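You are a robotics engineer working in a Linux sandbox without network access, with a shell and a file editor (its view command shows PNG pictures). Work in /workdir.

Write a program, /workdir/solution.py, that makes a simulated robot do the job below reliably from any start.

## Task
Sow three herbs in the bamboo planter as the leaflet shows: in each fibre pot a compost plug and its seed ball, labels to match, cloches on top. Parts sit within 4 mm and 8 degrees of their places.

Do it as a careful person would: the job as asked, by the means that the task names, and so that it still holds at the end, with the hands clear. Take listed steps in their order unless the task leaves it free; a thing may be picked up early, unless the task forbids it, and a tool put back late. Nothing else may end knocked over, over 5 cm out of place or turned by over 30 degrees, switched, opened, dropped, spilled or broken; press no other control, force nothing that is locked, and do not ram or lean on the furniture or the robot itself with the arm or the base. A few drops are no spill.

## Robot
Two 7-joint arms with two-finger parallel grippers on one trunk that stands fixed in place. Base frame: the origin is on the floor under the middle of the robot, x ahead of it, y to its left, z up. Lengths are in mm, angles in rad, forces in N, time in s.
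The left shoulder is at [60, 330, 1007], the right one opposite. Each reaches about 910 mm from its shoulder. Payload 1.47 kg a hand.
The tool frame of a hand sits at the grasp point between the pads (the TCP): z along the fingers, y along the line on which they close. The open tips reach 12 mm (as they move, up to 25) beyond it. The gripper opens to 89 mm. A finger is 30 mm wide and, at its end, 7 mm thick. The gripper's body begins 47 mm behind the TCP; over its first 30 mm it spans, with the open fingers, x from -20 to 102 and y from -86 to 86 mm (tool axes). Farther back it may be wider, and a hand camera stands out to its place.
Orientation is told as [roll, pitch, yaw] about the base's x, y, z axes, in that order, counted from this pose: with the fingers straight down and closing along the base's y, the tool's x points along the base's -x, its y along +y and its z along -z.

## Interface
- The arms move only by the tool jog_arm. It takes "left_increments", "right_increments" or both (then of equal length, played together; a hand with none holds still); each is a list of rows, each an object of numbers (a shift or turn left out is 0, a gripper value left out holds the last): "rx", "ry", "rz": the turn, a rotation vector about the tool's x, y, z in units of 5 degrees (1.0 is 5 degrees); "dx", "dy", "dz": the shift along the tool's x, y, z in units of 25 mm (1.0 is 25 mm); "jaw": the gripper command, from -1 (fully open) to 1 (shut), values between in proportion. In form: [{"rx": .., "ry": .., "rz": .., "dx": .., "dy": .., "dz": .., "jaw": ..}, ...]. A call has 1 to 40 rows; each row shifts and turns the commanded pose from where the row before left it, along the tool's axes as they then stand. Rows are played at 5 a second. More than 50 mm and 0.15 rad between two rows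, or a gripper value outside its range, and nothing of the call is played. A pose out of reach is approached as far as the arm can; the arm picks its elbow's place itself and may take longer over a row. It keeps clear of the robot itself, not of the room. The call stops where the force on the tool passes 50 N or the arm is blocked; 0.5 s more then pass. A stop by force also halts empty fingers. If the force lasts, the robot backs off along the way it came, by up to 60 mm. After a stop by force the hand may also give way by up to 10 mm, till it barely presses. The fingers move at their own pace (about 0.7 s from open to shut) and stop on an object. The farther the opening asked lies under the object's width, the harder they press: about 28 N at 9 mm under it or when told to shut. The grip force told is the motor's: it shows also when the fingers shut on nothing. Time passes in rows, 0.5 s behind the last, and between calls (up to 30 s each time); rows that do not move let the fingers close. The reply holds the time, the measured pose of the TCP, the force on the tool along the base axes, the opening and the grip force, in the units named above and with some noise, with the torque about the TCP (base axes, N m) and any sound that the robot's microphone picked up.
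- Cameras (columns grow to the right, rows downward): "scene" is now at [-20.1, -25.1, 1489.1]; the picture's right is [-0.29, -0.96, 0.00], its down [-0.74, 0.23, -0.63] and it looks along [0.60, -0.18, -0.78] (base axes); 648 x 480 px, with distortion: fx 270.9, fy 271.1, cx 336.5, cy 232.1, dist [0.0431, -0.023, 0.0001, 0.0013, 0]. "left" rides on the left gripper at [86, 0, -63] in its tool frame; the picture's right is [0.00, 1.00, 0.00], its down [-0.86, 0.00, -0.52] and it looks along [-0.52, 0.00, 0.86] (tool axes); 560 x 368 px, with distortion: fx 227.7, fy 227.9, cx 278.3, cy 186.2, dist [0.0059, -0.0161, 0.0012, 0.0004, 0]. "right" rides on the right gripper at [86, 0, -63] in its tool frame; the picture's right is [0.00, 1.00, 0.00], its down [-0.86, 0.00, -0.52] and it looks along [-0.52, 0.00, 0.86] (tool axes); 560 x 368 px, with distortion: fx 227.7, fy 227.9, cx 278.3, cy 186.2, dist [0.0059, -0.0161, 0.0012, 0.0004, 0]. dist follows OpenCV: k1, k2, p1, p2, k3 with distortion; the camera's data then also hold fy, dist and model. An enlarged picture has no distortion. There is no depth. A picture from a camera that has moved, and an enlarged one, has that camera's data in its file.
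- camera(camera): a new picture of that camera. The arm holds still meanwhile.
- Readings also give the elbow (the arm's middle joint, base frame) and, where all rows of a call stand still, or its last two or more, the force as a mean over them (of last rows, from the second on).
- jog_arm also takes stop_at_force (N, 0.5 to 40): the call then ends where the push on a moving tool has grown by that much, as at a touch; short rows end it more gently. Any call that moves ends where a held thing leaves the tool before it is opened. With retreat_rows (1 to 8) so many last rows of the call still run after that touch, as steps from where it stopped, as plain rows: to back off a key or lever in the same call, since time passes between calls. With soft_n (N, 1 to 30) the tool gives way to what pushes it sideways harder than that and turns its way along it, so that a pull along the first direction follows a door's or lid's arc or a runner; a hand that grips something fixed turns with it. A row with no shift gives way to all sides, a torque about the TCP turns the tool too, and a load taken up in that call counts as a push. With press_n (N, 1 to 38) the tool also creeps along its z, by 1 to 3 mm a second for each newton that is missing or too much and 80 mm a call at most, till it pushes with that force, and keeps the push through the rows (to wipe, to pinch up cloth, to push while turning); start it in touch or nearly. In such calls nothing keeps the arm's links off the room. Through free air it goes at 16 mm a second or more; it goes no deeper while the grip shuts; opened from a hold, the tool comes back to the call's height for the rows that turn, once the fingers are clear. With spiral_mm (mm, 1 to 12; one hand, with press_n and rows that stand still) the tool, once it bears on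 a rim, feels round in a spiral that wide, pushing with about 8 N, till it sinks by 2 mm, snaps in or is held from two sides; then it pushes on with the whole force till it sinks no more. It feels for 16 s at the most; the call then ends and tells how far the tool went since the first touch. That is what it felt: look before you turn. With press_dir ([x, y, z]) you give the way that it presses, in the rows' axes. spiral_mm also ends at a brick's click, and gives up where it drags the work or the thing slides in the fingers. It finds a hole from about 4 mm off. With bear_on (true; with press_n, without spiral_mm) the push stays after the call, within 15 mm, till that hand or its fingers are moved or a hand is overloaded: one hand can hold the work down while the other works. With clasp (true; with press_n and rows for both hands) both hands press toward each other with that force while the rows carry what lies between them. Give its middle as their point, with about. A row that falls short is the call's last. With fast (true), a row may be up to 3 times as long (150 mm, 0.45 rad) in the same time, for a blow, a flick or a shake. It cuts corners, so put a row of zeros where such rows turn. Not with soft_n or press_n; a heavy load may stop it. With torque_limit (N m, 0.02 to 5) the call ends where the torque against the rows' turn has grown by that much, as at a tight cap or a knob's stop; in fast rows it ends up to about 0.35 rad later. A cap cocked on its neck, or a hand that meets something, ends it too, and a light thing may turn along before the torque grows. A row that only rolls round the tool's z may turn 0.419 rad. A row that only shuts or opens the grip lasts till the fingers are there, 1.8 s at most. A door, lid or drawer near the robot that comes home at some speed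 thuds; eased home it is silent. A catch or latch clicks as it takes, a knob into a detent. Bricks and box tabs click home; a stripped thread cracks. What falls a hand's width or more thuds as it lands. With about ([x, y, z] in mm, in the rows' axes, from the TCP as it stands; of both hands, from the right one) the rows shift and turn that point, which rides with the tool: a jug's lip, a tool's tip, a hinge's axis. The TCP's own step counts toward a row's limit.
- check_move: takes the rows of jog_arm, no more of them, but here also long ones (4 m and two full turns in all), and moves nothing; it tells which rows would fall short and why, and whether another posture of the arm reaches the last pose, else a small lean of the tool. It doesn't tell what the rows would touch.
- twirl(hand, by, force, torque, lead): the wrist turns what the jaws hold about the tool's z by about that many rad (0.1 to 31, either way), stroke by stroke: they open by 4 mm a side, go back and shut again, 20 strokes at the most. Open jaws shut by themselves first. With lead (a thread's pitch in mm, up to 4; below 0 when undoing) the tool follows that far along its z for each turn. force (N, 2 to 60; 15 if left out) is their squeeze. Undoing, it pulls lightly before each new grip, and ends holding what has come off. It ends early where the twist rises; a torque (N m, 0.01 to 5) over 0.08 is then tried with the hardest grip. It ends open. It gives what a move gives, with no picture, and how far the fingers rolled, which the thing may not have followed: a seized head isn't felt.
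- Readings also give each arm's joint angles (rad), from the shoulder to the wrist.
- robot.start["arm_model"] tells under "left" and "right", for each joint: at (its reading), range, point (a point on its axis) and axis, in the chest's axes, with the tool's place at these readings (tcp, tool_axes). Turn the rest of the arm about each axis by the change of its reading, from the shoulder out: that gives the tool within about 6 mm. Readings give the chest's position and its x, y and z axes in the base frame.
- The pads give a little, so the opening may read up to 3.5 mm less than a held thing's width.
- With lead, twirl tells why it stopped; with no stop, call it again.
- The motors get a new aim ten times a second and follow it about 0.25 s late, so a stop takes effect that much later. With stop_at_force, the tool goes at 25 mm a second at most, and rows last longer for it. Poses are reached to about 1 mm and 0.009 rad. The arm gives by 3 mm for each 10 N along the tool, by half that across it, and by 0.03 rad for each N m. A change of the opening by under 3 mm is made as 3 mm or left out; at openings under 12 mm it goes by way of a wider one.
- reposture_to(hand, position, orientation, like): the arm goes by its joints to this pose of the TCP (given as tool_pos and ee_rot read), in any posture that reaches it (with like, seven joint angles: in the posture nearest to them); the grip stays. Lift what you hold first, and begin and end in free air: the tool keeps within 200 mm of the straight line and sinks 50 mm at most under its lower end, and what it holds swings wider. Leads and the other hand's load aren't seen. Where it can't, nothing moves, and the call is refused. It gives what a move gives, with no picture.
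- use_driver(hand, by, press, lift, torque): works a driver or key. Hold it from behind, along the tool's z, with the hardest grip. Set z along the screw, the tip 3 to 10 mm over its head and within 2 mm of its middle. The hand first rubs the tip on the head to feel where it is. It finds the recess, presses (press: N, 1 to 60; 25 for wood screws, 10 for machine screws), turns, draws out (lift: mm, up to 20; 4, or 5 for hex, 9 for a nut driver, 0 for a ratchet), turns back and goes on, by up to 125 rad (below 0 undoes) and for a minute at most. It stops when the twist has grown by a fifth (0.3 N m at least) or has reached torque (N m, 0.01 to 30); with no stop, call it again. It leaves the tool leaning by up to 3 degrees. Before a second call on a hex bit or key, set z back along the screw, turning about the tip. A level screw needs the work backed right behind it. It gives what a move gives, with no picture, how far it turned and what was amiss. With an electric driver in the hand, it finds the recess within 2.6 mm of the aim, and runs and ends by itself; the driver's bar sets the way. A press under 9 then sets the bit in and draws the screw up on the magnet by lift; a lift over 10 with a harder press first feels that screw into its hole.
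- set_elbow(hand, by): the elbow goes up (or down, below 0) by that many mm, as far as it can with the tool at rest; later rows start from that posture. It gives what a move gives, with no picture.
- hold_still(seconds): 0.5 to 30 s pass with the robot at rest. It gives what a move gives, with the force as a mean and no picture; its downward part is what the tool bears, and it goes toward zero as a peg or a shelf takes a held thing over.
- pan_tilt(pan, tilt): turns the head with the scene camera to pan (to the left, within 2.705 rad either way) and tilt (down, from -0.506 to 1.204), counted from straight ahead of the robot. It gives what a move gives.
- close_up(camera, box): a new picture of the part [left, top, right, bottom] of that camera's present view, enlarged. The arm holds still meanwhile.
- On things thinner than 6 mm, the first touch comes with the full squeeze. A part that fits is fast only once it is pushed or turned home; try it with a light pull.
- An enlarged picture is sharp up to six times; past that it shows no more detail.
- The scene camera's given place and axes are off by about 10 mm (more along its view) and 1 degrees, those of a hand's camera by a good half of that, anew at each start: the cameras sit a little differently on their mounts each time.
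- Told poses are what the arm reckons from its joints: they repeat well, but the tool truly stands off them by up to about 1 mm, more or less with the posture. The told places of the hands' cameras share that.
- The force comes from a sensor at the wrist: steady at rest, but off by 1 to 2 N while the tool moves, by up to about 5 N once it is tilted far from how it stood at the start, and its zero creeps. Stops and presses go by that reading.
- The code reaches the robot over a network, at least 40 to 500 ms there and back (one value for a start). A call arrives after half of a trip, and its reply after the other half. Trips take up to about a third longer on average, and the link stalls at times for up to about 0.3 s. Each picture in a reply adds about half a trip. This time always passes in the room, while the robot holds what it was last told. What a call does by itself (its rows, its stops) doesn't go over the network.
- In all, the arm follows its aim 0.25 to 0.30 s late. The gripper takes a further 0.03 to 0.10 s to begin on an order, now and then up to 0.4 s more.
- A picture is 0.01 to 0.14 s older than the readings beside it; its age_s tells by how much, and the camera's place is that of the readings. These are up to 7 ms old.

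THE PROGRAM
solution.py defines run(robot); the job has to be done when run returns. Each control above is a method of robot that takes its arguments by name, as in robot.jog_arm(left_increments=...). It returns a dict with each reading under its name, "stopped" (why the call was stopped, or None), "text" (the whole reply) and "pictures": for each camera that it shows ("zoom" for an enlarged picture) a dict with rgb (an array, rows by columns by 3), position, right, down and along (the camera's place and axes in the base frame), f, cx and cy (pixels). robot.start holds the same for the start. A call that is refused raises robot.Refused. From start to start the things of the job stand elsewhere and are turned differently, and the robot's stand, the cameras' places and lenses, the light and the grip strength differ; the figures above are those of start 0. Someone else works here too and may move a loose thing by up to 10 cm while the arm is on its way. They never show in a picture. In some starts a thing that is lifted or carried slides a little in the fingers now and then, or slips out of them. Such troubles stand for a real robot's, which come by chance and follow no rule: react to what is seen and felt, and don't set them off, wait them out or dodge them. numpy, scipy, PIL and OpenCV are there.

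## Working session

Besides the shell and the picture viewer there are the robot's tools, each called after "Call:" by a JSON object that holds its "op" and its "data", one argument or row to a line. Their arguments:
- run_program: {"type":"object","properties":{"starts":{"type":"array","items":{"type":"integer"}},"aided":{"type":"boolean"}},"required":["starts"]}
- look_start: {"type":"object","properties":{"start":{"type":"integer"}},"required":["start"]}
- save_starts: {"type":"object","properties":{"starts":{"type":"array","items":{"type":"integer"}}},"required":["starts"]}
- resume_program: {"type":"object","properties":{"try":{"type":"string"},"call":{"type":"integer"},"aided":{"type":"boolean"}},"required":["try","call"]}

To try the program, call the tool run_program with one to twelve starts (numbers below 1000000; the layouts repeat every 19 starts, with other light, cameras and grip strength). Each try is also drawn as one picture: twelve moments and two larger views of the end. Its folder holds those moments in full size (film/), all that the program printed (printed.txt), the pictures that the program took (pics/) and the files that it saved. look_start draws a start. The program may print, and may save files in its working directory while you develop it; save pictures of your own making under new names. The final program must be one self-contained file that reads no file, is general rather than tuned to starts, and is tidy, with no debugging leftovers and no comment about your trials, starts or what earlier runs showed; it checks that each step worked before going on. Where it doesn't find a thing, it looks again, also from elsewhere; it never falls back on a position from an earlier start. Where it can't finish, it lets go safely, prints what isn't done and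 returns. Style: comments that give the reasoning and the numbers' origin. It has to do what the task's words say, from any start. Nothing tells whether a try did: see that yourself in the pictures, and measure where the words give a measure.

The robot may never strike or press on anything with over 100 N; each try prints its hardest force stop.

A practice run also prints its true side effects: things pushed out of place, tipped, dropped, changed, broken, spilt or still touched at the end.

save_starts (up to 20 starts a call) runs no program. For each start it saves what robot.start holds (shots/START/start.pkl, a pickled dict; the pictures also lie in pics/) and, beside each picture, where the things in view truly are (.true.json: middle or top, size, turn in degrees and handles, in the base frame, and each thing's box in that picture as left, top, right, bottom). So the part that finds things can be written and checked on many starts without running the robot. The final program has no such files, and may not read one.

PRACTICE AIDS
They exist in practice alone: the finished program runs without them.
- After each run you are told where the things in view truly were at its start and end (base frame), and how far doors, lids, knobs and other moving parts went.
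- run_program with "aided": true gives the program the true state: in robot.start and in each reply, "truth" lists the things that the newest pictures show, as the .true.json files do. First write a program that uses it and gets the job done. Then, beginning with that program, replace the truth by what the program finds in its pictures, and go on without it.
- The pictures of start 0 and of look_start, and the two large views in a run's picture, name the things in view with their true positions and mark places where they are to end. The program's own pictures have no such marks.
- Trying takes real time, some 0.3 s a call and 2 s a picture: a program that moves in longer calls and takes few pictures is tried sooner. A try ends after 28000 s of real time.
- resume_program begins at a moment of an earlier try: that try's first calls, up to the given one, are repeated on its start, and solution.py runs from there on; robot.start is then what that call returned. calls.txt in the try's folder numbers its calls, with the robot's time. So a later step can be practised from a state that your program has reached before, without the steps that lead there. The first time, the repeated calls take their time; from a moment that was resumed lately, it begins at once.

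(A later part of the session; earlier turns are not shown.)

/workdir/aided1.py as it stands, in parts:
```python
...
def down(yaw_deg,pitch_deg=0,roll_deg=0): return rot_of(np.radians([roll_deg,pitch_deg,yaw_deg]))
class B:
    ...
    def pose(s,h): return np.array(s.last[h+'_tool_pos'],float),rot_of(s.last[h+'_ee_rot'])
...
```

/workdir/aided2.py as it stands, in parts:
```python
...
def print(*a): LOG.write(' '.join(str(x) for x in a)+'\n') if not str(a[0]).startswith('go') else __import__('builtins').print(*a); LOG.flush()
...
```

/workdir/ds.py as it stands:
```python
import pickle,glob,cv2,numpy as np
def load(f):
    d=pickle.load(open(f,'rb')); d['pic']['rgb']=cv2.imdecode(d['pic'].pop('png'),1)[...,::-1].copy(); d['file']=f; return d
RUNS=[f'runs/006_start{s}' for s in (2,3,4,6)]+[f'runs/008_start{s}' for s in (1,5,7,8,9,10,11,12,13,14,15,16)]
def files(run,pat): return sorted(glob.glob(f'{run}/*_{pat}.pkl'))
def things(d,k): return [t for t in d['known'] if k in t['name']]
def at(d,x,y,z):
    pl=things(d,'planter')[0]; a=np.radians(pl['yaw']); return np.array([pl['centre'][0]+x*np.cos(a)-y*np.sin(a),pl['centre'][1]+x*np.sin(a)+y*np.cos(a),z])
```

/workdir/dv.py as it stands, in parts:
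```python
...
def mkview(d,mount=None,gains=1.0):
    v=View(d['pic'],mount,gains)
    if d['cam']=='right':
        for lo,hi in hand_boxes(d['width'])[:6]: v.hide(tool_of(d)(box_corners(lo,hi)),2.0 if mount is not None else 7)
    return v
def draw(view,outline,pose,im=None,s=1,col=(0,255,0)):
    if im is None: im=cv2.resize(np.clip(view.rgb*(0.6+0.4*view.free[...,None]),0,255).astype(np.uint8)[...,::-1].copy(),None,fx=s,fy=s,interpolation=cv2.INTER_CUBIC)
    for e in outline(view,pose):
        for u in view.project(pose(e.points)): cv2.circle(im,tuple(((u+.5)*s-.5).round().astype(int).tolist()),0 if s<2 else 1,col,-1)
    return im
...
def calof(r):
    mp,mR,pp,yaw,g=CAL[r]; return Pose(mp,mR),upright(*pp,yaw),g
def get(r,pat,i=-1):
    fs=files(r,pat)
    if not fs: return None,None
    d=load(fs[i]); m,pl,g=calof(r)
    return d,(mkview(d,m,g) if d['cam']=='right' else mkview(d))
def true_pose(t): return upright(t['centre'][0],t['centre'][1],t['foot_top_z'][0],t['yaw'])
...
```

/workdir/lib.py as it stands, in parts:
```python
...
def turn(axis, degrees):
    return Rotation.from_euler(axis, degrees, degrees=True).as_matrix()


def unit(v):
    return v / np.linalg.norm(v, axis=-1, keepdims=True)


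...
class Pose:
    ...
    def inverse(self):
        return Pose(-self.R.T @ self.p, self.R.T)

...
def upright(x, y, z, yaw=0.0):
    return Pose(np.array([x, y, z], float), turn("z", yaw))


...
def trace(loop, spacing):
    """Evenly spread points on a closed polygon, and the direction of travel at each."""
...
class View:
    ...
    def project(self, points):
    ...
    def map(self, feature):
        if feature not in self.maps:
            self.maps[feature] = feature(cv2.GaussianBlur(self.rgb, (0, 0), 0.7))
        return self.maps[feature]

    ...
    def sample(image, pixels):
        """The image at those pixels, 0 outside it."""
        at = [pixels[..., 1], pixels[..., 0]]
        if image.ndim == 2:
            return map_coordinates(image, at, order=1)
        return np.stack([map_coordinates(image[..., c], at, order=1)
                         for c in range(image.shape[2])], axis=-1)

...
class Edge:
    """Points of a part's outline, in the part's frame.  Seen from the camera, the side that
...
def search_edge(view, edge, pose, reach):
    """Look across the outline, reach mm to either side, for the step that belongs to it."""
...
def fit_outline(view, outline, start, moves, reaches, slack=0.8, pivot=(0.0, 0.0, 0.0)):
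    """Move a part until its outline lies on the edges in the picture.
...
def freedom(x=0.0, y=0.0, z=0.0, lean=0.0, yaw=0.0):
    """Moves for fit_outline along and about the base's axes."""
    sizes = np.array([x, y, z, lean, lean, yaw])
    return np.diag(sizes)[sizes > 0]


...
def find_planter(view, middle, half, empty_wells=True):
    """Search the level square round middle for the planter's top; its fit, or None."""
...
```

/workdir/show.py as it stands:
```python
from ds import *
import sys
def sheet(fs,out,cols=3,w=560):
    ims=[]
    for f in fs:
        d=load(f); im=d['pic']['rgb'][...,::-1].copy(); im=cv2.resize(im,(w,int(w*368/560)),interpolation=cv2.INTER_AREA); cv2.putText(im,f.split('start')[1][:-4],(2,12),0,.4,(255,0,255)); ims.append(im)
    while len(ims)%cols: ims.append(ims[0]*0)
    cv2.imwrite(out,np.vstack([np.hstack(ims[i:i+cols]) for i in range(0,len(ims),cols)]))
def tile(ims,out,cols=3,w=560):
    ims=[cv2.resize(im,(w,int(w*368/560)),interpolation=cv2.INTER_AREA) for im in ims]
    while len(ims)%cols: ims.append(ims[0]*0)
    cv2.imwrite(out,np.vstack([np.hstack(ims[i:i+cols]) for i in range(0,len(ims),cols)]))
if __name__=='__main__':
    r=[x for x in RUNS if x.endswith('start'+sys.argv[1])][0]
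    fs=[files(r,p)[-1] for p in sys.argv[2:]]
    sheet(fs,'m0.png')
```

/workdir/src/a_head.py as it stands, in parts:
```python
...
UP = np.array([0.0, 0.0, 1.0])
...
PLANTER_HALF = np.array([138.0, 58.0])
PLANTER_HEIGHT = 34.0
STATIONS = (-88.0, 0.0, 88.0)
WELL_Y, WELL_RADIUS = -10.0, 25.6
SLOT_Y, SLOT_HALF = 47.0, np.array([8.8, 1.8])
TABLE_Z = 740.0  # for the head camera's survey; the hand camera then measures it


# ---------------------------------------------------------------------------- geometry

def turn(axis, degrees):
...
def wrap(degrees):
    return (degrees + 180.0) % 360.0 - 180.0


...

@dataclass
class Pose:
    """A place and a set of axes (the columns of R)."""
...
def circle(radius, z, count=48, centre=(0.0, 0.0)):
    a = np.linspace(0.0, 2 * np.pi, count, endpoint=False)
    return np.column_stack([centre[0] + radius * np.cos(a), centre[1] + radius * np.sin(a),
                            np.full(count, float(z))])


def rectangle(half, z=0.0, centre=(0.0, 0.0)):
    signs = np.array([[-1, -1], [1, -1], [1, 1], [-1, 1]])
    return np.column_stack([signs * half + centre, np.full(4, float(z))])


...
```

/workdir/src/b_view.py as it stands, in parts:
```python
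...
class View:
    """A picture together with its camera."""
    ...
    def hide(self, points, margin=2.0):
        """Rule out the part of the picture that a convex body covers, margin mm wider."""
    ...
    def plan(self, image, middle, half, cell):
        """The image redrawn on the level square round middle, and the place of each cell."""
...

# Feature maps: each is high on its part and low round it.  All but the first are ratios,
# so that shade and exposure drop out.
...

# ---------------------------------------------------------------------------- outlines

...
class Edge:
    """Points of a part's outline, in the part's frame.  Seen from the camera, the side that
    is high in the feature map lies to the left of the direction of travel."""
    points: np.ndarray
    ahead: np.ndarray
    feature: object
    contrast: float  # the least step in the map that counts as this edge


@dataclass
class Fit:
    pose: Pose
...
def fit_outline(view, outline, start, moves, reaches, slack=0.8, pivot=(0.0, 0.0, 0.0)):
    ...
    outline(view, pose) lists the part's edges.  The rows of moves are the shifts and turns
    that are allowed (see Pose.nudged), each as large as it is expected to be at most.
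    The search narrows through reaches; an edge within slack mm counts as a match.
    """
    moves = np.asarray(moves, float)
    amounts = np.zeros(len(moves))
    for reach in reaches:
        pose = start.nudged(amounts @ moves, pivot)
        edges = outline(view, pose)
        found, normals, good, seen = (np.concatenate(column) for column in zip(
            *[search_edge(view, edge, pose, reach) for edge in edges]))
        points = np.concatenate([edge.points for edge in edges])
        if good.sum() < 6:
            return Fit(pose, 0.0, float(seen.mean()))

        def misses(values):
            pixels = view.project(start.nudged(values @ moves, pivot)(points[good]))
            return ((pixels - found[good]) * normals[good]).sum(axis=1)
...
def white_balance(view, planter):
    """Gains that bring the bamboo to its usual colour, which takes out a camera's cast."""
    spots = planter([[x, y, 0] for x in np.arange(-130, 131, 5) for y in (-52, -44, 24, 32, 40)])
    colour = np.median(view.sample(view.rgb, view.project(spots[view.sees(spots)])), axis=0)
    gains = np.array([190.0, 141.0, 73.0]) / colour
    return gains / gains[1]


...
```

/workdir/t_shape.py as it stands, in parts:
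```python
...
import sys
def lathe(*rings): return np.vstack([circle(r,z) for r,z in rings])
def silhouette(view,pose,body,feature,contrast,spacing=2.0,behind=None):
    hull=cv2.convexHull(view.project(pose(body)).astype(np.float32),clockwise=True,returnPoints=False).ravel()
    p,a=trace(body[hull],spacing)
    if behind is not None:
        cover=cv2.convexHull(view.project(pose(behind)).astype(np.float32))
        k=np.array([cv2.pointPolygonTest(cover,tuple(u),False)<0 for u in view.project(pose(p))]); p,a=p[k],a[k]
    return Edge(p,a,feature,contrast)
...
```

View /workdir/m0.png

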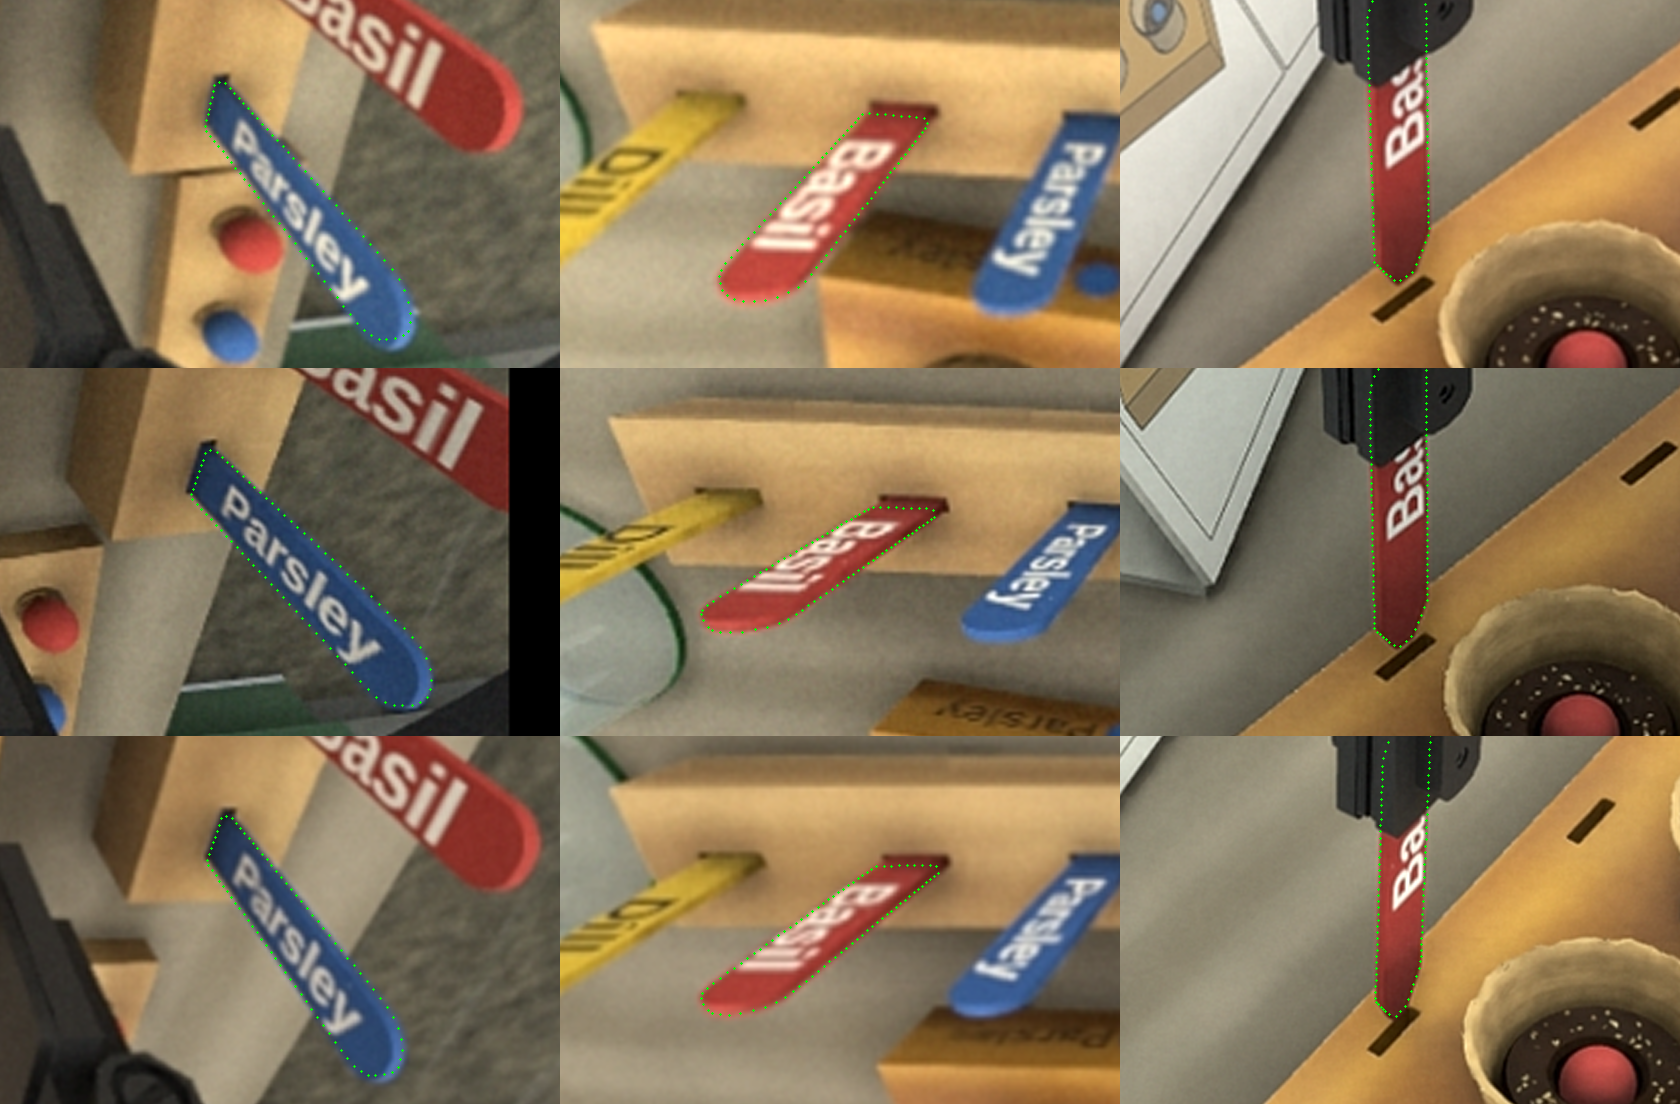

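View /workdir/m1.png

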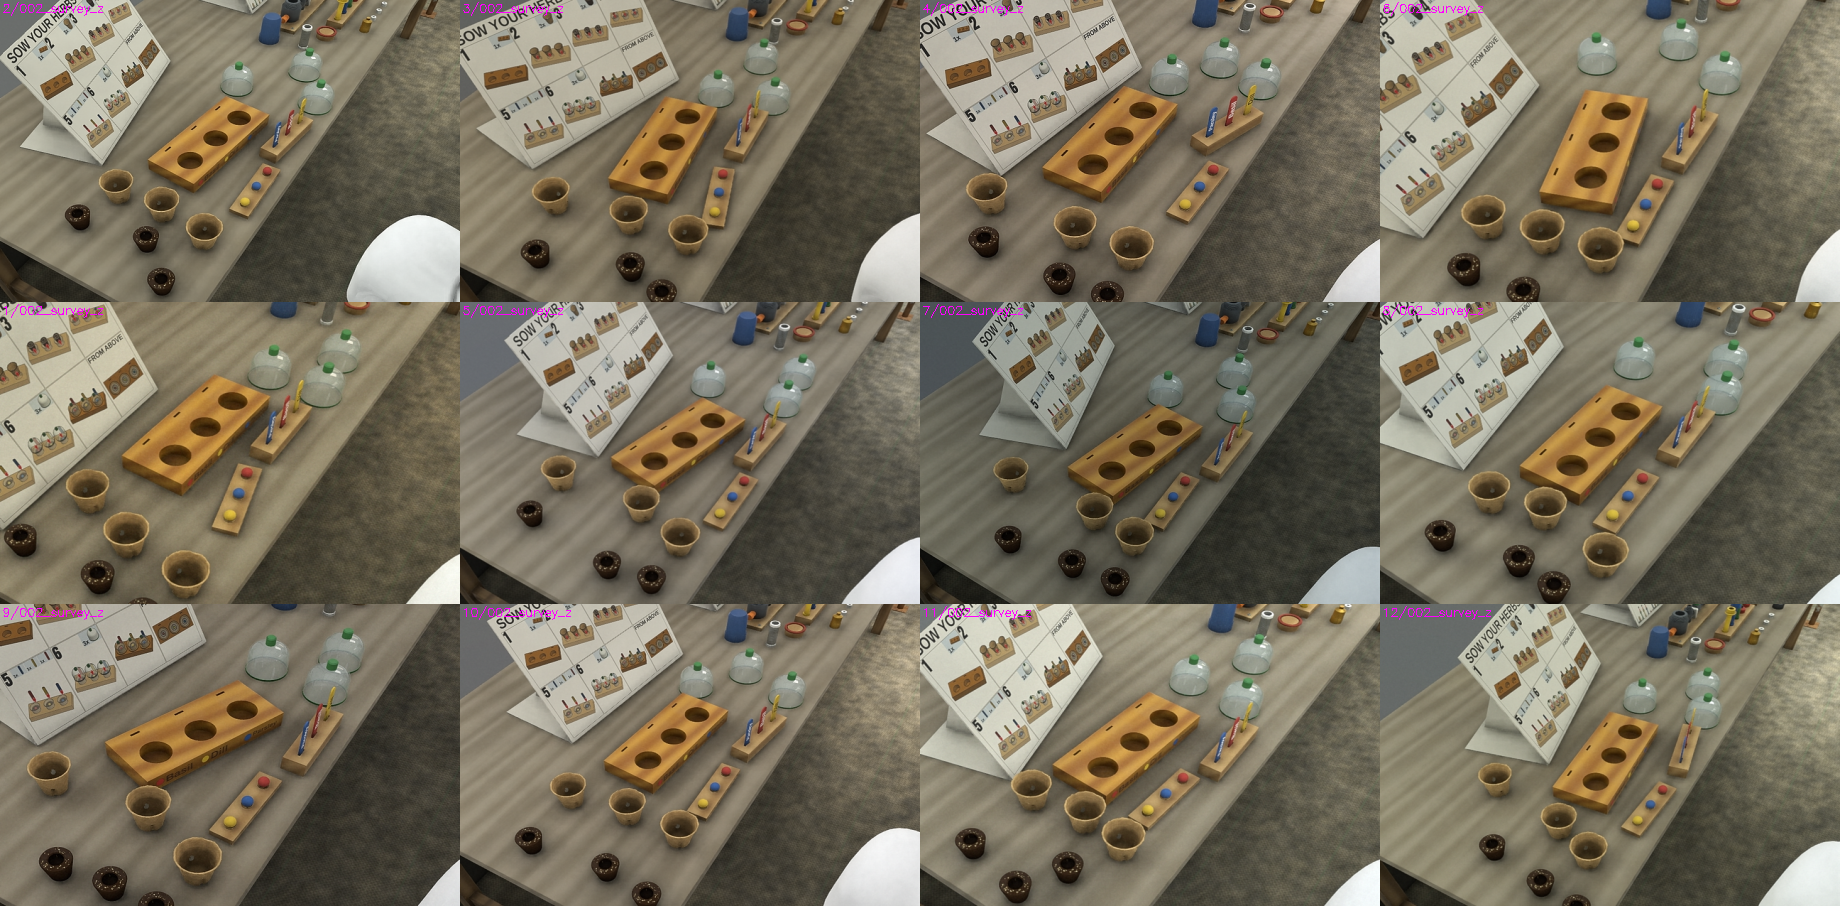

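```bash
cd /workdir && cat > t_leaf.py <<'E'
from dv import *
from show import tile
def paper(rgb): return np.log(rgb.min(axis=2)+10.0)
def sheet(P): 
    w,h,lean,z0=P; up=np.array([0,np.sin(np.radians(lean)),np.cos(np.radians(lean))])*h
    b=np.array([[-w/2,0,z0],[w/2,0,z0]]); return np.vstack([b,b[::-1]+up])
def scene(r):
    m,pl,g=calof(r)
    d=load(files(r,'survey_z')[0]); v=mkview(d); f=find_planter(v,np.array([650,-200,774.]),400)
    fix=pl@f.pose.inverse(); d=load(files(r,'survey')[0]); v=mkview(d); v.camera=fix@v.camera; return v,pl
def find(v,pl,P):
    pts,ah=trace(sheet(P),25); n=np.cross(unit(np.cross(sheet(P)[1]-sheet(P)[0],sheet(P)[3]-sheet(P)[0])),ah)
    img=cv2.GaussianBlur(cv2.dilate(v.map(paper),np.ones((3,3))),(0,0),1.5)
    xs,ys=np.meshgrid(np.arange(-200,201,8),np.arange(40,300,8)); spots=pl(np.stack([xs,ys,0*xs-34],-1)).reshape(-1,3); best=(-9,)
    for yaw in pl.yaw+np.arange(-48,49,3):
        R=turn('z',yaw); a=v.sample(img,v.project(spots[:,None]+(pts+9*n)@R.T)); b=v.sample(img,v.project(spots[:,None]+(pts-14*n)@R.T))
        s=np.clip(a-b,-.3,.3).mean(1); 
        if s.max()>best[0]: best=(s.max(),upright(*spots[s.argmax()],yaw))
    return best
P=np.array([420,297,30,0.]); data=[]
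O=lambda P:(lambda v,p:[Edge(*trace(sheet(P),8),paper,0.12)])
import time
for r in RUNS:
    v,pl=scene(r); t=time.time(); s,p=find(v,pl,P); f=fit_outline(v,O(P),p,freedom(20,20,0,0,10),(20,12,6,3),slack=3); data.append((v,f)); print(r,round(s,2),round(f.match,2),(pl.inverse()@f.pose).p,round(f.pose.yaw-pl.yaw),round(time.time()-t,1))
def crop(im): return im[100:700,150:1000]
tile([crop(draw(v,O(P),f.pose,s=2)) for v,f in data],'m0.png',4,460)
E
python t_leaf.py
```

```text
runs/006_start2 0.29 0.63 [ 11.34 215.63 -34.  ] 18 0.7
runs/006_start3 0.28 0.58 [ 51.49 148.61 -34.  ] -23 0.7
runs/006_start4 0.28 0.68 [ 38.83 102.59 -34.  ] -7 0.7
runs/006_start6 0.26 0.59 [-41.47 186.14 -34.  ] -8 0.7
runs/008_start1 0.28 0.58 [-140.71  131.42  -34.  ] 1 0.7
runs/008_start5 0.28 0.62 [ 61.25 180.4  -34.  ] 19 0.7
runs/008_start7 0.28 0.67 [103.03 218.11 -34.  ] 27 0.8
runs/008_start8 0.29 0.65 [ 31.23 184.67 -34.  ] 8 0.7
runs/008_start9 0.28 0.58 [-10.81 190.99 -34.  ] 8 0.6
runs/008_start10 0.28 0.63 [102.12 174.13 -34.  ] -1 0.7
runs/008_start11 0.29 0.62 [  9.47 167.74 -34.  ] 17 0.7
runs/008_start12 0.27 0.65 [153.44 148.75 -34.  ] 8 0.7
runs/008_start13 0.27 0.62 [-14.32 115.23 -34.  ] 4 0.7
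runs/008_start14 0.29 0.66 [151.66 113.18 -34.  ] -15 0.7
runs/008_start15 0.28 0.61 [-20.66 169.2  -34.  ] 10 0.7
runs/008_start16 0.28 0.55 [-67.3 192.9 -34. ] -4 0.7
```

View /workdir/m0.png

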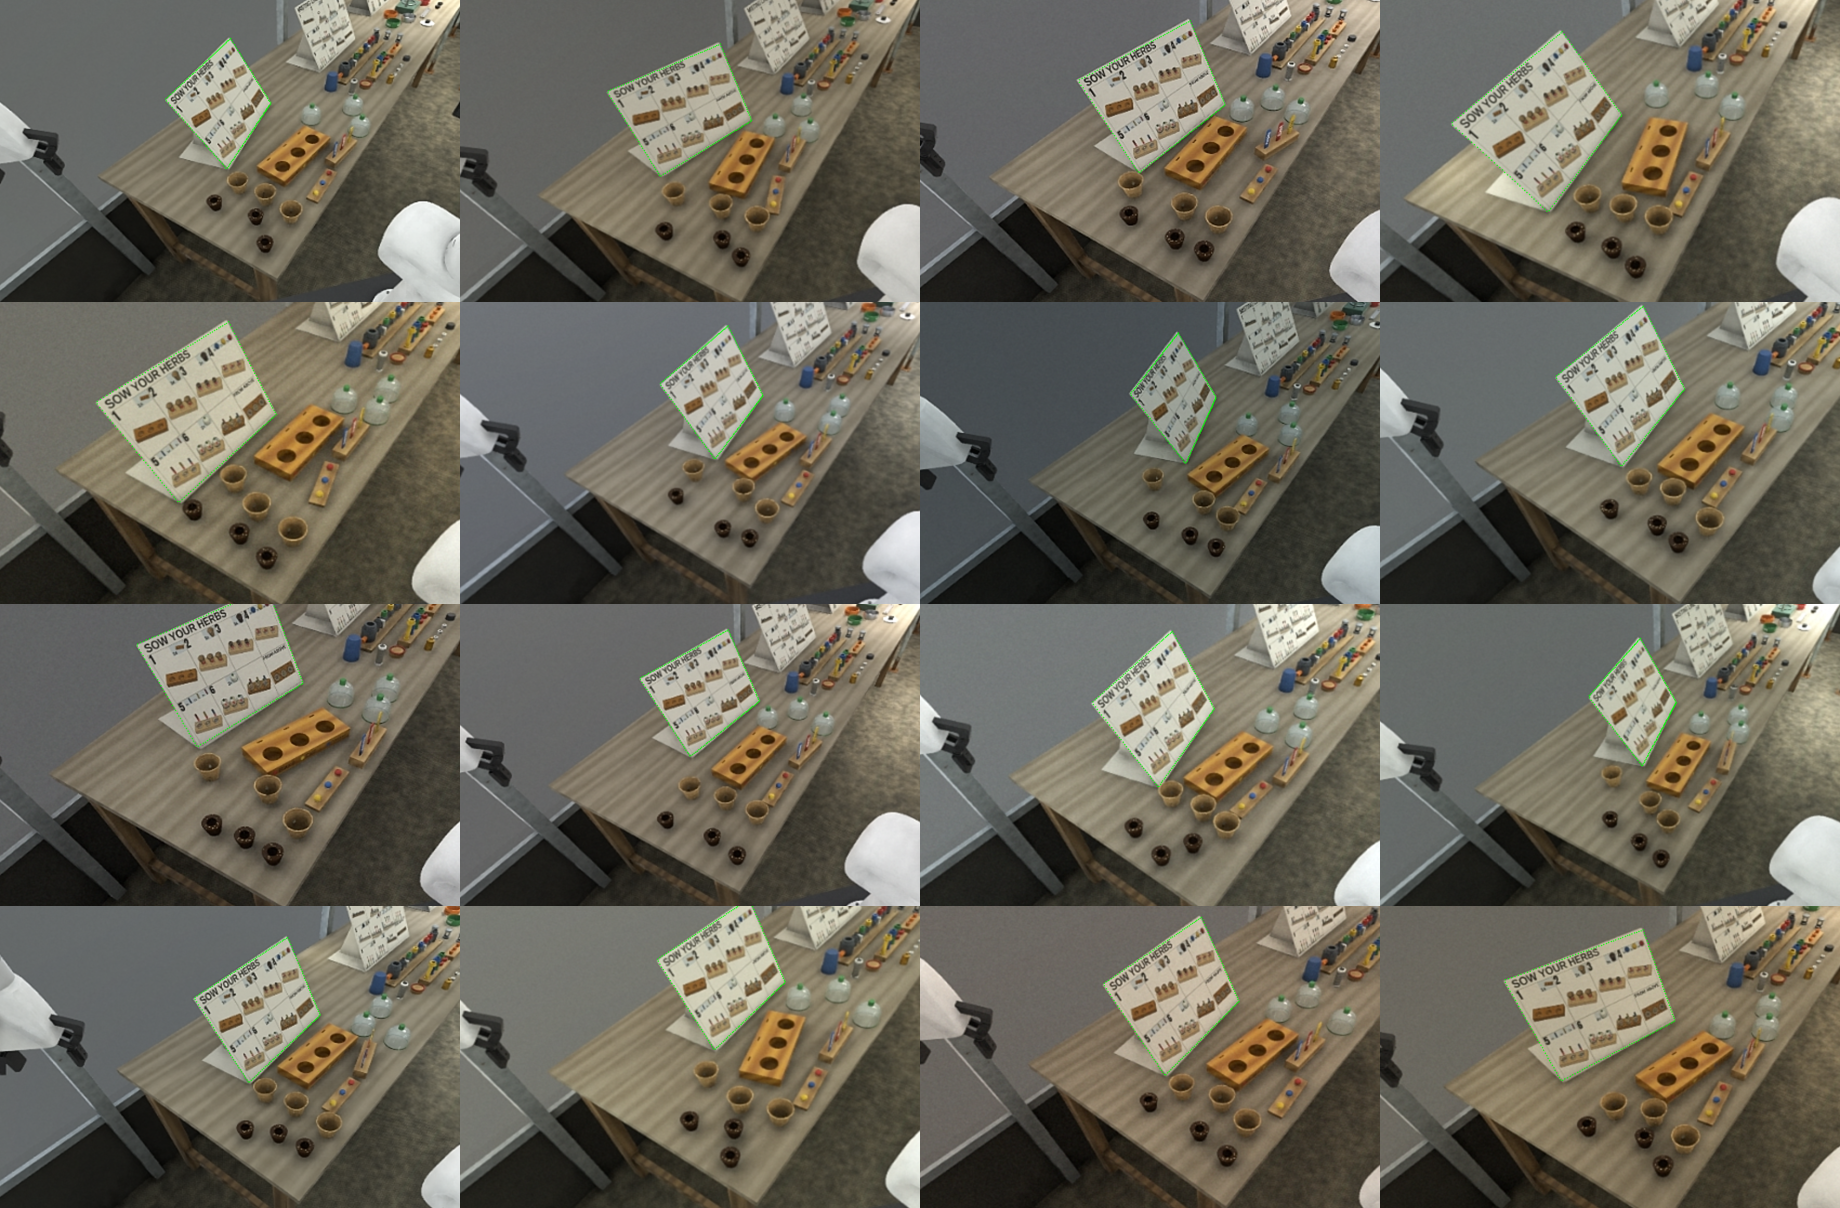

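```bash
cd /workdir && cat >> t_leaf.py <<'E'
def misses(v,o,pose,reach=6):
    out=[]
    for e in o(v,pose):
        f,n,g,s=search_edge(v,e,pose,reach); m=((v.project(pose(e.points))-f)*n).sum(1); out.append(np.where(g,np.minimum(np.abs(m),4),4)[s])
    return np.concatenate(out)
def cost(P): return np.mean([misses(v,O(P),fit_outline(v,O(P),f.pose,freedom(20,20,0,0,10),(8,4),slack=3).pose).mean() for v,f in data[::2]])
c=cost(P)
for it in range(3):
  for i,st0 in enumerate((4,4,1,2)):
    for st in (st0,-st0):
        while True:
            Q=P.copy(); Q[i]+=st; q=cost(Q)
            if q<c-1e-3: P,c=Q,q
            else: break
print(P,c,[round(fit_outline(v,O(P),f.pose,freedom(20,20,0,0,10),(8,4),slack=3).match,2) for v,f in data])
E
python t_leaf.py | tail -1
```

```text
[428. 301.  31.   2.] 0.7485360314089665 [0.99, 0.92, 0.99, 0.91, 0.82, 0.99, 0.99, 0.99, 0.81, 0.99, 0.98, 0.97, 1.0, 0.99, 0.99, 0.86]
```

```bash
cd /workdir && python - <<'E'
s=open('src/b_view.py').read()
a=s.index('# Feature maps:'); b=s.index('# ---------------------------------------------------------------------------- outlines')
s=s[:a]+'''# Feature maps: each is high on its part and low round it.  All but the first are ratios or
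# logarithms, so that shade and exposure drop out.  The constants keep the grain of dark
# areas down.

def ratio(rgb, a, b):
    return (rgb[..., a] - rgb[..., b]) / (rgb[..., a] + rgb[..., b] + 12.0)


def bamboo(rgb):
    return (rgb[..., 0] - rgb[..., 2]) / 120.0


def bright(rgb):
    return np.log(rgb + 10.0)


def paper(rgb):
    return np.log(rgb.min(axis=2) + 10.0)


def light(rgb):
    return np.log(rgb.mean(axis=2) + 10.0)


def dark(rgb):
    return -light(rgb)


def glass(rgb):
    return ratio(rgb, 2, 0)


def red(rgb):
    return np.maximum(ratio(rgb, 0, 1) - 0.5 * np.abs(ratio(rgb, 1, 2)) - 0.05, 0)


def yellow(rgb):
    """Yellow paint has red and green nearly level (ratio 0.07); bamboo has 0.14 or more."""
    return np.maximum(ratio(rgb, 1, 2) - 2.0 * np.abs(ratio(rgb, 0, 1) - 0.05) - 0.1, 0)


def blue(rgb):
    return np.maximum(glass(rgb) - 0.05, 0)


def green(rgb):
    return np.maximum(np.minimum(ratio(rgb, 1, 0), ratio(rgb, 1, 2)), 0)


'''+s[b:]
s=s.replace('''@dataclass
class Fit:''','''def silhouette(view, pose, body, feature, contrast, spacing=2.0, behind=None):
    """The outline of a convex body, without what the convex body "behind" covers."""
    def hull(points):
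        return cv2.convexHull(view.project(pose(points)).astype(np.float32), clockwise=True,
                              returnPoints=False).ravel()

    edge = Edge(*trace(body[hull(body)], spacing), feature, contrast)
    if behind is None:
        return edge
    cover = view.project(pose(behind[hull(behind)])).astype(np.float32)
    return edge.where(np.array([cv2.pointPolygonTest(cover, tuple(pixel), False) < 0
                                for pixel in view.project(pose(edge.points))]))


@dataclass
class Fit:''')
s=s.replace('''    contrast: float  # the least step in the map that counts as this edge
''','''    contrast: float  # the least step in the map that counts as this edge

    def where(self, keep):
        return Edge(self.points[keep], self.ahead[keep], self.feature, self.contrast)
''')
s=s.replace("edges = outline(view, pose)\n","edges = [edge for edge in outline(view, pose) if len(edge.points)]\n")
s+='''

def read_herbs(view, planter):
    """The herbs' colours from station to station, from the dots on the planter's front.
    None if this picture does not show them."""
    x, z = np.meshgrid(np.arange(-44.0, 44.0), np.arange(-26.0, -8.0))
    amounts = np.zeros((3, 3))
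    for i, station in enumerate(STATIONS):
        front = planter(np.stack([x + station, 0 * x - PLANTER_HALF[1], z], axis=-1))
        for j, colour in enumerate(HERBS):
            amounts[i, j] = (view.sample(view.map(colour), view.project(front)) > 0.2).sum()
    order = amounts.argmax(axis=0)
    if len(set(order)) < 3 or amounts.max(axis=0).min() < 40:  # a dot covers some 150 mm2
        return None
    return [HERBS[j] for j in np.argsort(order)]


def find_leaflet(view, planter):
    """The leaflet, which stands somewhere behind the planter and faces about the same way."""
    points, ahead = trace(LEAFLET, 25.0)
    inward = np.cross(unit(np.cross(*np.diff(LEAFLET[:3], axis=0))), ahead)
    image = cv2.GaussianBlur(cv2.dilate(view.map(paper), np.ones((3, 3))), (0, 0), 1.5)
    x, y = np.meshgrid(np.arange(-280, 281, 10), np.arange(40, 360, 10))
    feet = planter(np.stack([x, y, 0 * x - PLANTER_HEIGHT], axis=-1)).reshape(-1, 1, 3)
    guesses = []
    for yaw in planter.yaw + np.arange(-48, 49, 3):
        inside, outside = (view.sample(image, view.project(
            feet + (points + step * inward) @ turn("z", yaw).T)) for step in (9.0, -14.0))
        score = np.clip(inside - outside, -0.3, 0.3).mean(axis=1)
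        guesses.append((score.max(), upright(*feet[score.argmax(), 0], yaw)))
    border = [Edge(*trace(LEAFLET, 8.0), paper, 0.12)]
    fit = fit_outline(view, lambda view, pose: border, max(guesses, key=lambda g: g[0])[1],
                      freedom(20, 20, yaw=10), (20, 12, 6, 4), slack=4.0)
    return fit.pose if fit.match > 0.5 else None
'''
s=s.replace('''# ---------------------------------------------------------------------------- outlines''','''HERBS = (red, yellow, blue)  # basil, dill, parsley: the leaflet's order from left to right


# ---------------------------------------------------------------------------- outlines''')
open('src/b_view.py','w').write(s)
s=open('src/a_head.py').read()
s=s.replace('''then measures it
''','''then measures it

# The leaflet's board, 428 x 303 and leaning back by 31 degrees, from the middle of its foot.
LEAFLET = np.array([[-214.0, 0, 0], [214.0, 0, 0], [214.0, 156.0, 260.0], [-214.0, 156.0, 260.0]])
''')
s=s.replace('''def rectangle(''','''def lathe(*rings):
    """Points of a round body, from (radius, height) pairs."""
    return np.vstack([circle(radius, z) for radius, z in rings])


def rectangle(''')
open('src/a_head.py','w').write(s)
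E
cat > src/c_parts.py <<'E'


# ---------------------------------------------------------------------------- the parts

class Part:
    """A part of the kit.  Its frame starts in the middle of its foot, with z up its axis.
    The shapes were fitted to enlarged pictures of the parts."""
    name = ""
    body = None          # points whose convex hull holds the part
    stand = (0.0,)       # heights of its foot over the table, as the kit is laid out
    seat = (WELL_Y, 0)   # y and z of its foot in the planter's frame, once in place
    marks = ()           # (feature, height, inner and outer radius) of rings that stand out
    least_mark = 0.0     # how clearly they do so at the least

    def __init__(self, colour=None, pose=None):
        self.colour, self.pose = colour, pose
        self.station = None  # index of the station that it sits at
        self.sunk = 0.0      # so much of it, from the foot up, is out of sight

    def __str__(self):
        return f"{self.colour.__name__} {self.name}" if self.colour else self.name

    @property
    def height(self):
        return self.body[:, 2].max()

    @property
    def middle(self):
        return self.pose([0.0, 0.0, self.height / 2])

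    def edges(self, view, pose):
        raise NotImplementedError

    def outline(self, view, pose):
        return [edge.where(edge.points[:, 2] >= self.sunk) for edge in self.edges(view, pose)]

    def fit(self, view, start, moves, reach):
        """Fit it near start, searching reach mm wide at first and 1 mm at last."""
        reaches = np.geomspace(reach, 1.0, 2 + int(np.log2(reach) * 1.3))
        return fit_outline(view, self.outline, start, moves, reaches, pivot=(0, 0, self.sunk))

    def guesses(self, place):
        """Poses and moves with which to start a fit of it standing at about that place."""
        return [(upright(*place), freedom(10, 10, 1))]


class Pot(Part):
    name = "fibre pot"
    wall, rim = lathe((20.0, 0), (29.0, 55)), lathe((32.0, 56.2), (31.5, 57.8))
    body = np.vstack([wall, rim])
    seat = (WELL_Y, -26.0)
    marks, least_mark = ((light, 57.5, 29.0, 32.0),), 0.10

    def edges(self, view, pose):
        lip = Edge(*trace(circle(29.8, 57.8, 96)[::-1], 2.0), bright, 0.2)
        eye = pose.inverse()(view.camera.p)
        # The lip shows against the shaded inside only on the camera's side.
        return [silhouette(view, pose, self.rim, bright, 0.12, behind=self.wall),
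                silhouette(view, pose, self.wall, bright, 0.10, behind=self.rim),
                lip.where((lip.points[:, :2] @ eye[:2] > 0) & (eye[2] > self.height))]


class Plug(Part):
    name = "compost plug"
    body = lathe((15.1, 0), (22.5, 40.8), (21.0, 43))
    seat = (WELL_Y, -23.0)
    marks, least_mark = ((dark, 43.0, 0.0, 21.0),), 0.35

    def edges(self, view, pose):
        hole = Edge(*trace(circle(10.4, 41.0, 96), 1.5), dark, 0.15)
        shape = silhouette(view, pose, self.body, dark, 0.2)
        if self.sunk:  # in the pot, a black gap borders it on the camera's side
            shape = shape.where(shape.points[:, :2] @ pose.inverse()(view.camera.p)[:2] < 0)
        return [shape, hole] if pose.inverse()(view.camera.p)[2] > 80.0 else [shape]


class Ball(Part):
    name = "seed ball"
    body = lathe(*[(9 * np.sin(a), 9 - 9 * np.cos(a)) for a in np.linspace(0.01, np.pi, 13)])
    stand = (12.0,)  # on the tray
    seat = (WELL_Y, 8.0)
    least_mark = 0.10

    @property
    def marks(self):
        return ((self.colour, 9.0, 0.0, 9.0),)

    def edges(self, view, pose):
        return [silhouette(view, pose, self.body, self.colour, 0.05, 1.0)]


class Label(Part):
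    name = "label"
    body = np.array([[x, y, z] for y in (-1.1, 1.1) for x, z in
                     [(8 * np.cos(a), 85 + 8 * np.sin(a)) for a in np.linspace(0, np.pi, 9)]
                     + [(-8, 9), (-2.5, 0), (2.5, 0), (8, 9)]])
    stand = (8.0,)  # in the holder
    seat = (SLOT_Y, -26.0)
    least_mark = 0.03

    @property
    def marks(self):
        return [(self.colour, z, 0.0, 4.0) for z in (30.0, 45.0, 70.0, 88.0)]

    def edges(self, view, pose):
        return [silhouette(view, pose, self.body, self.colour, 0.04)]

    def guesses(self, place):
        return [(upright(*place, yaw), freedom(10, 10, 1, 3, 20)) for yaw in (0, 45, 90, 135)]


class Cloche(Part):
    name = "cloche"
    knob = lathe((8.8, 65.6), (8.8, 79.2), (7.8, 80))
    dome = lathe((39.1, 0), *[(37.7 * np.cos(a), 31.6 + 34.2 * np.sin(a))
                              for a in np.radians(np.arange(0, 80, 10))])
    body = np.vstack([knob, dome])
    seat = (WELL_Y, 0.0)
    marks, least_mark = ((green, 76.0, 0.0, 9.0),), 0.06

    def edges(self, view, pose):
        return [silhouette(view, pose, self.knob, green, 0.05, 1.0),
                silhouette(view, pose, self.dome, glass, 0.025, 3.0, behind=self.knob)]


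def find_standing(view, part, middle, half):
    """Fits of parts like this one that stand in the level square round middle."""
    cell = max(half / 200.0, 1.0)
    score = 0.0
    for feature, z, inner, outer in part.marks:
        image, places = view.plan(view.map(feature), middle + z * UP, half, cell)
        steps = np.arange(-int((outer + 8) / cell), int((outer + 8) / cell) + 1) * cell
        r = np.hypot(*np.meshgrid(steps, steps))
        ring = (r >= inner) & (r <= outer)
        beside = (np.abs(r - outer - 5) <= 3) | (np.abs(r - inner + 5) <= 3)
        kernel = (ring / ring.sum() - beside / beside.sum()).astype(np.float32)
        free = view.plan(view.free, middle + z * UP, half, cell)[0]
        score = score + cv2.filter2D(image, -1, kernel) * free / len(part.marks)
    peaks = np.argwhere((score == maximum_filter(score, int(24 / cell)))
                        & (score > part.least_mark))
    fits = []
    for row, column in sorted(peaks, key=lambda peak: -score[tuple(peak)])[:8]:
        place = np.r_[places[row, column, :2], middle[2]]
        fit = max((part.fit(view, *guess, 5.0) for guess in part.guesses(place)),
                  key=lambda fit: fit.match)
        fit.mark = score[row, column]
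        if fit.match > 0.5 and fit.seen > 0.5:
            fits.append(fit)
    return fits
E
cat > t_find.py <<'E'
from dv import *
import time,collections
KS=[(Pot,None,'pot'),(Plug,None,'plug'),(Cloche,None,'cloche')]+[(K,c,c.__name__+n) for K,n in((Ball,' seed'),(Label,' ')) for c in HERBS]
tp=collections.defaultdict(list); fp=collections.defaultdict(list); t0=time.time()
for r in RUNS:
    m,pl,g=calof(r)
    d=load(files(r,'survey_z')[0]); v=mkview(d); f=find_planter(v,np.array([650,-200,774.]),400); fix=pl@f.pose.inverse()
    v=View(d['pic'],None,white_balance(v,f.pose)); v.camera=fix@v.camera
    w=mkview(load(files(r,'survey')[0])); w.camera=fix@w.camera; leaf=find_leaflet(w,pl)
    views=[v]+[get(r,f'cal{i}')[1] for i in range(4)]
    herbs=[read_herbs(v,pl) for v in views]; line=''.join('-' if h is None else 'k' if tuple(h)==HERBS else 'X' for h in herbs)
    for v in views: v.hide(leaf(LEAFLET),5)
    for K,c,key in KS:
        T=[t for t in things(d,key) if K is not Label or 'label' in t['name']]; cnt=np.zeros(len(T),int)
        for i,v in enumerate(views):
            p=K(c); p.sunk=24 if K is Label else 0
            for f in find_standing(v,p,pl.p-[0,0,34-p.stand[0]],450):
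                e=[np.hypot(*(f.pose([0,0,p.height/2])-t['centre'])[:2]) for t in T]; j=np.argmin(e)
                if e[j]<15: cnt[j]+=1; tp[K.name].append((f.match,f.mark,e[j],i,abs(wrap(2*(f.pose.yaw-T[j]['yaw'])))/2 if K is Label else 0))
                else: fp[K.name].append((f.match,f.mark,e[j],i,*(pl.inverse()(f.pose.p))[:2],RUNS.index(r)))
        line+=' '+''.join(map(str,cnt))
    print(r[-2:],line)
print(time.time()-t0)
for k in tp:
    a=np.array(tp[k]); print(k,len(a),'pct 0,5,50,95,100\n',np.percentile(a,[0,5,50,95,100],axis=0).T[[0,1,2,4]]); b=np.array(fp[k]); print(' FP',len(b)); 
    if len(b): print(b[np.argsort(-b[:,0])][:6])
E
python t_find.py
```

```text
t2 ----- 000 004 221 5 4 0 5 4 6
t3 ----- 100 020 141 5 3 0 7 4 6
t4 ----- 200 123 232 5 4 1 5 3 6
t6 ----- 100 022 231 5 4 0 6 5 6
t1 ----- 010 001 331 5 3 0 5 4 5
t5 ----- 100 123 321 5 4 0 4 4 4
t7 ----- 100 123 320 5 5 0 5 3 5
t8 ----- 000 222 322 5 4 0 5 4 4
t9 k---- 000 003 222 5 4 1 4 4 5
10 ----- 000 021 221 5 4 0 4 3 6
11 ----- 000 020 340 5 5 0 5 4 6
12 ----- 001 023 231 5 5 0 6 3 4
13 ----- 000 110 141 5 3 0 6 4 4
14 ----- 010 002 022 5 5 0 7 6 6
15 ----- 000 223 222 5 4 0 6 4 4
16 k---- 000 120 220 5 4 0 4 3 5
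106.55179953575134
compost plug 62 pct 0,5,50,95,100
 [[0.6  0.74 0.91 0.99 0.99]
 [0.59 0.63 0.69 0.77 0.89]
 [0.66 0.94 2.81 5.18 7.34]
 [0.   0.   0.   0.   0.  ]]
 FP 0
cloche 93 pct 0,5,50,95,100
 [[0.51 0.53 0.73 0.86 0.88]
 [0.11 0.16 0.17 0.19 0.22]
 [0.17 0.64 1.69 2.89 6.37]
 [0.   0.   0.   0.   0.  ]]
 FP 0
seed ball 147 pct 0,5,50,95,100
 [[0.59 0.68 0.98 1.   1.  ]
 [0.21 0.22 0.27 0.3  0.3 ]
 [0.06 0.19 1.1  2.2  3.36]
 [0.   0.   0.   0.   0.  ]]
 FP 30
[[   0.71    0.18  327.26    4.    238.37 -136.95    8.  ]
 [   0.66    0.18  330.19    4.    145.78 -221.7    13.  ]
 [   0.64    0.11  134.74    2.     10.44 -148.75    3.  ]
 [   0.62    0.14  547.7     1.    419.82   98.99    9.  ]
 [   0.61    0.18  293.41    3.    116.03 -190.55   13.  ]
 [   0.61    0.14  128.45    4.     30.82 -170.47   12.  ]]
label 228 pct 0,5,50,95,100
 [[ 0.53  0.6   0.85  1.    1.  ]
 [ 0.04  0.06  0.11  0.15  0.17]
 [ 0.15  0.37  1.92 10.74 14.89]
 [ 0.01  0.28  6.13 65.37 89.12]]
 FP 117
[[   0.81    0.08   15.6     0.     52.98 -145.45    6.  ]
 [   0.77    0.12  448.3     0.    594.11  -78.73   11.  ]
 [   0.73    0.09   19.54    0.     46.06 -164.1    13.  ]
 [   0.72    0.12  444.88    0.    589.75  -79.35   11.  ]
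 [   0.72    0.09   23.84    1.    209.93 -102.76    8.  ]
 [   0.72    0.09   19.27    1.    209.57  -89.62   15.  ]]
fibre pot 9 pct 0,5,50,95,100
 [[0.73 0.74 0.81 0.85 0.86]
 [0.57 0.59 0.71 0.96 1.01]
 [1.23 1.3  2.53 4.41 5.05]
 [0.   0.   0.   0.   0.  ]]
 FP 0
```

```bash
cd /workdir && cat > t_x.py <<'E'
from dv import *
from show import tile
r=RUNS[6]; m,pl,g=calof(r); d,v=get(r,'cal0'); d,vz=get(r,'cal0_z')
ims=[np.clip(v.rgb,0,255).astype(np.uint8)[...,::-1]]+[cv2.cvtColor(np.clip(v.map(f)*600,0,255).astype(np.uint8),8) for f in (red,yellow,blue,green)]+[np.clip(vz.rgb,0,255).astype(np.uint8)[...,::-1]]
tile(ims,'m0.png',3,660)
t=things(d,'blue seed')[0]; p=Ball(blue); f=p.fit(v,true_pose(t),freedom(10,10,1),5); print(f)
x, z = np.meshgrid(np.arange(-44.0, 44.0), np.arange(-32.0, -2.0))
for i,st in enumerate(STATIONS):
    fr=pl(np.stack([x+st,0*x-58,z],-1))
    for c in HERBS:
        k=vz.sample(vz.map(c),vz.project(fr))>.2; print(st,c.__name__,k.sum(),x[k].mean() if k.any() else '',z[k].mean() if k.any() else '')
E
python t_x.py
```

```text
Fit(pose=Pose(p=array([ 503.36, -258.78,  751.99]), R=array([[ 0.73,  0.68,  0.  ],
       [-0.68,  0.73,  0.  ],
       [ 0.  ,  0.  ,  1.  ]])), match=0.40625, seen=1.0)
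-88.0 red 144 -27.569444444444443 -17.6875
-88.0 yellow 0  
-88.0 blue 0  
0.0 red 0  
0.0 yellow 162 -27.290123456790123 -17.660493827160494
0.0 blue 0  
88.0 red 0  
88.0 yellow 0  
88.0 blue 101 -26.702970297029704 -17.435643564356436
```

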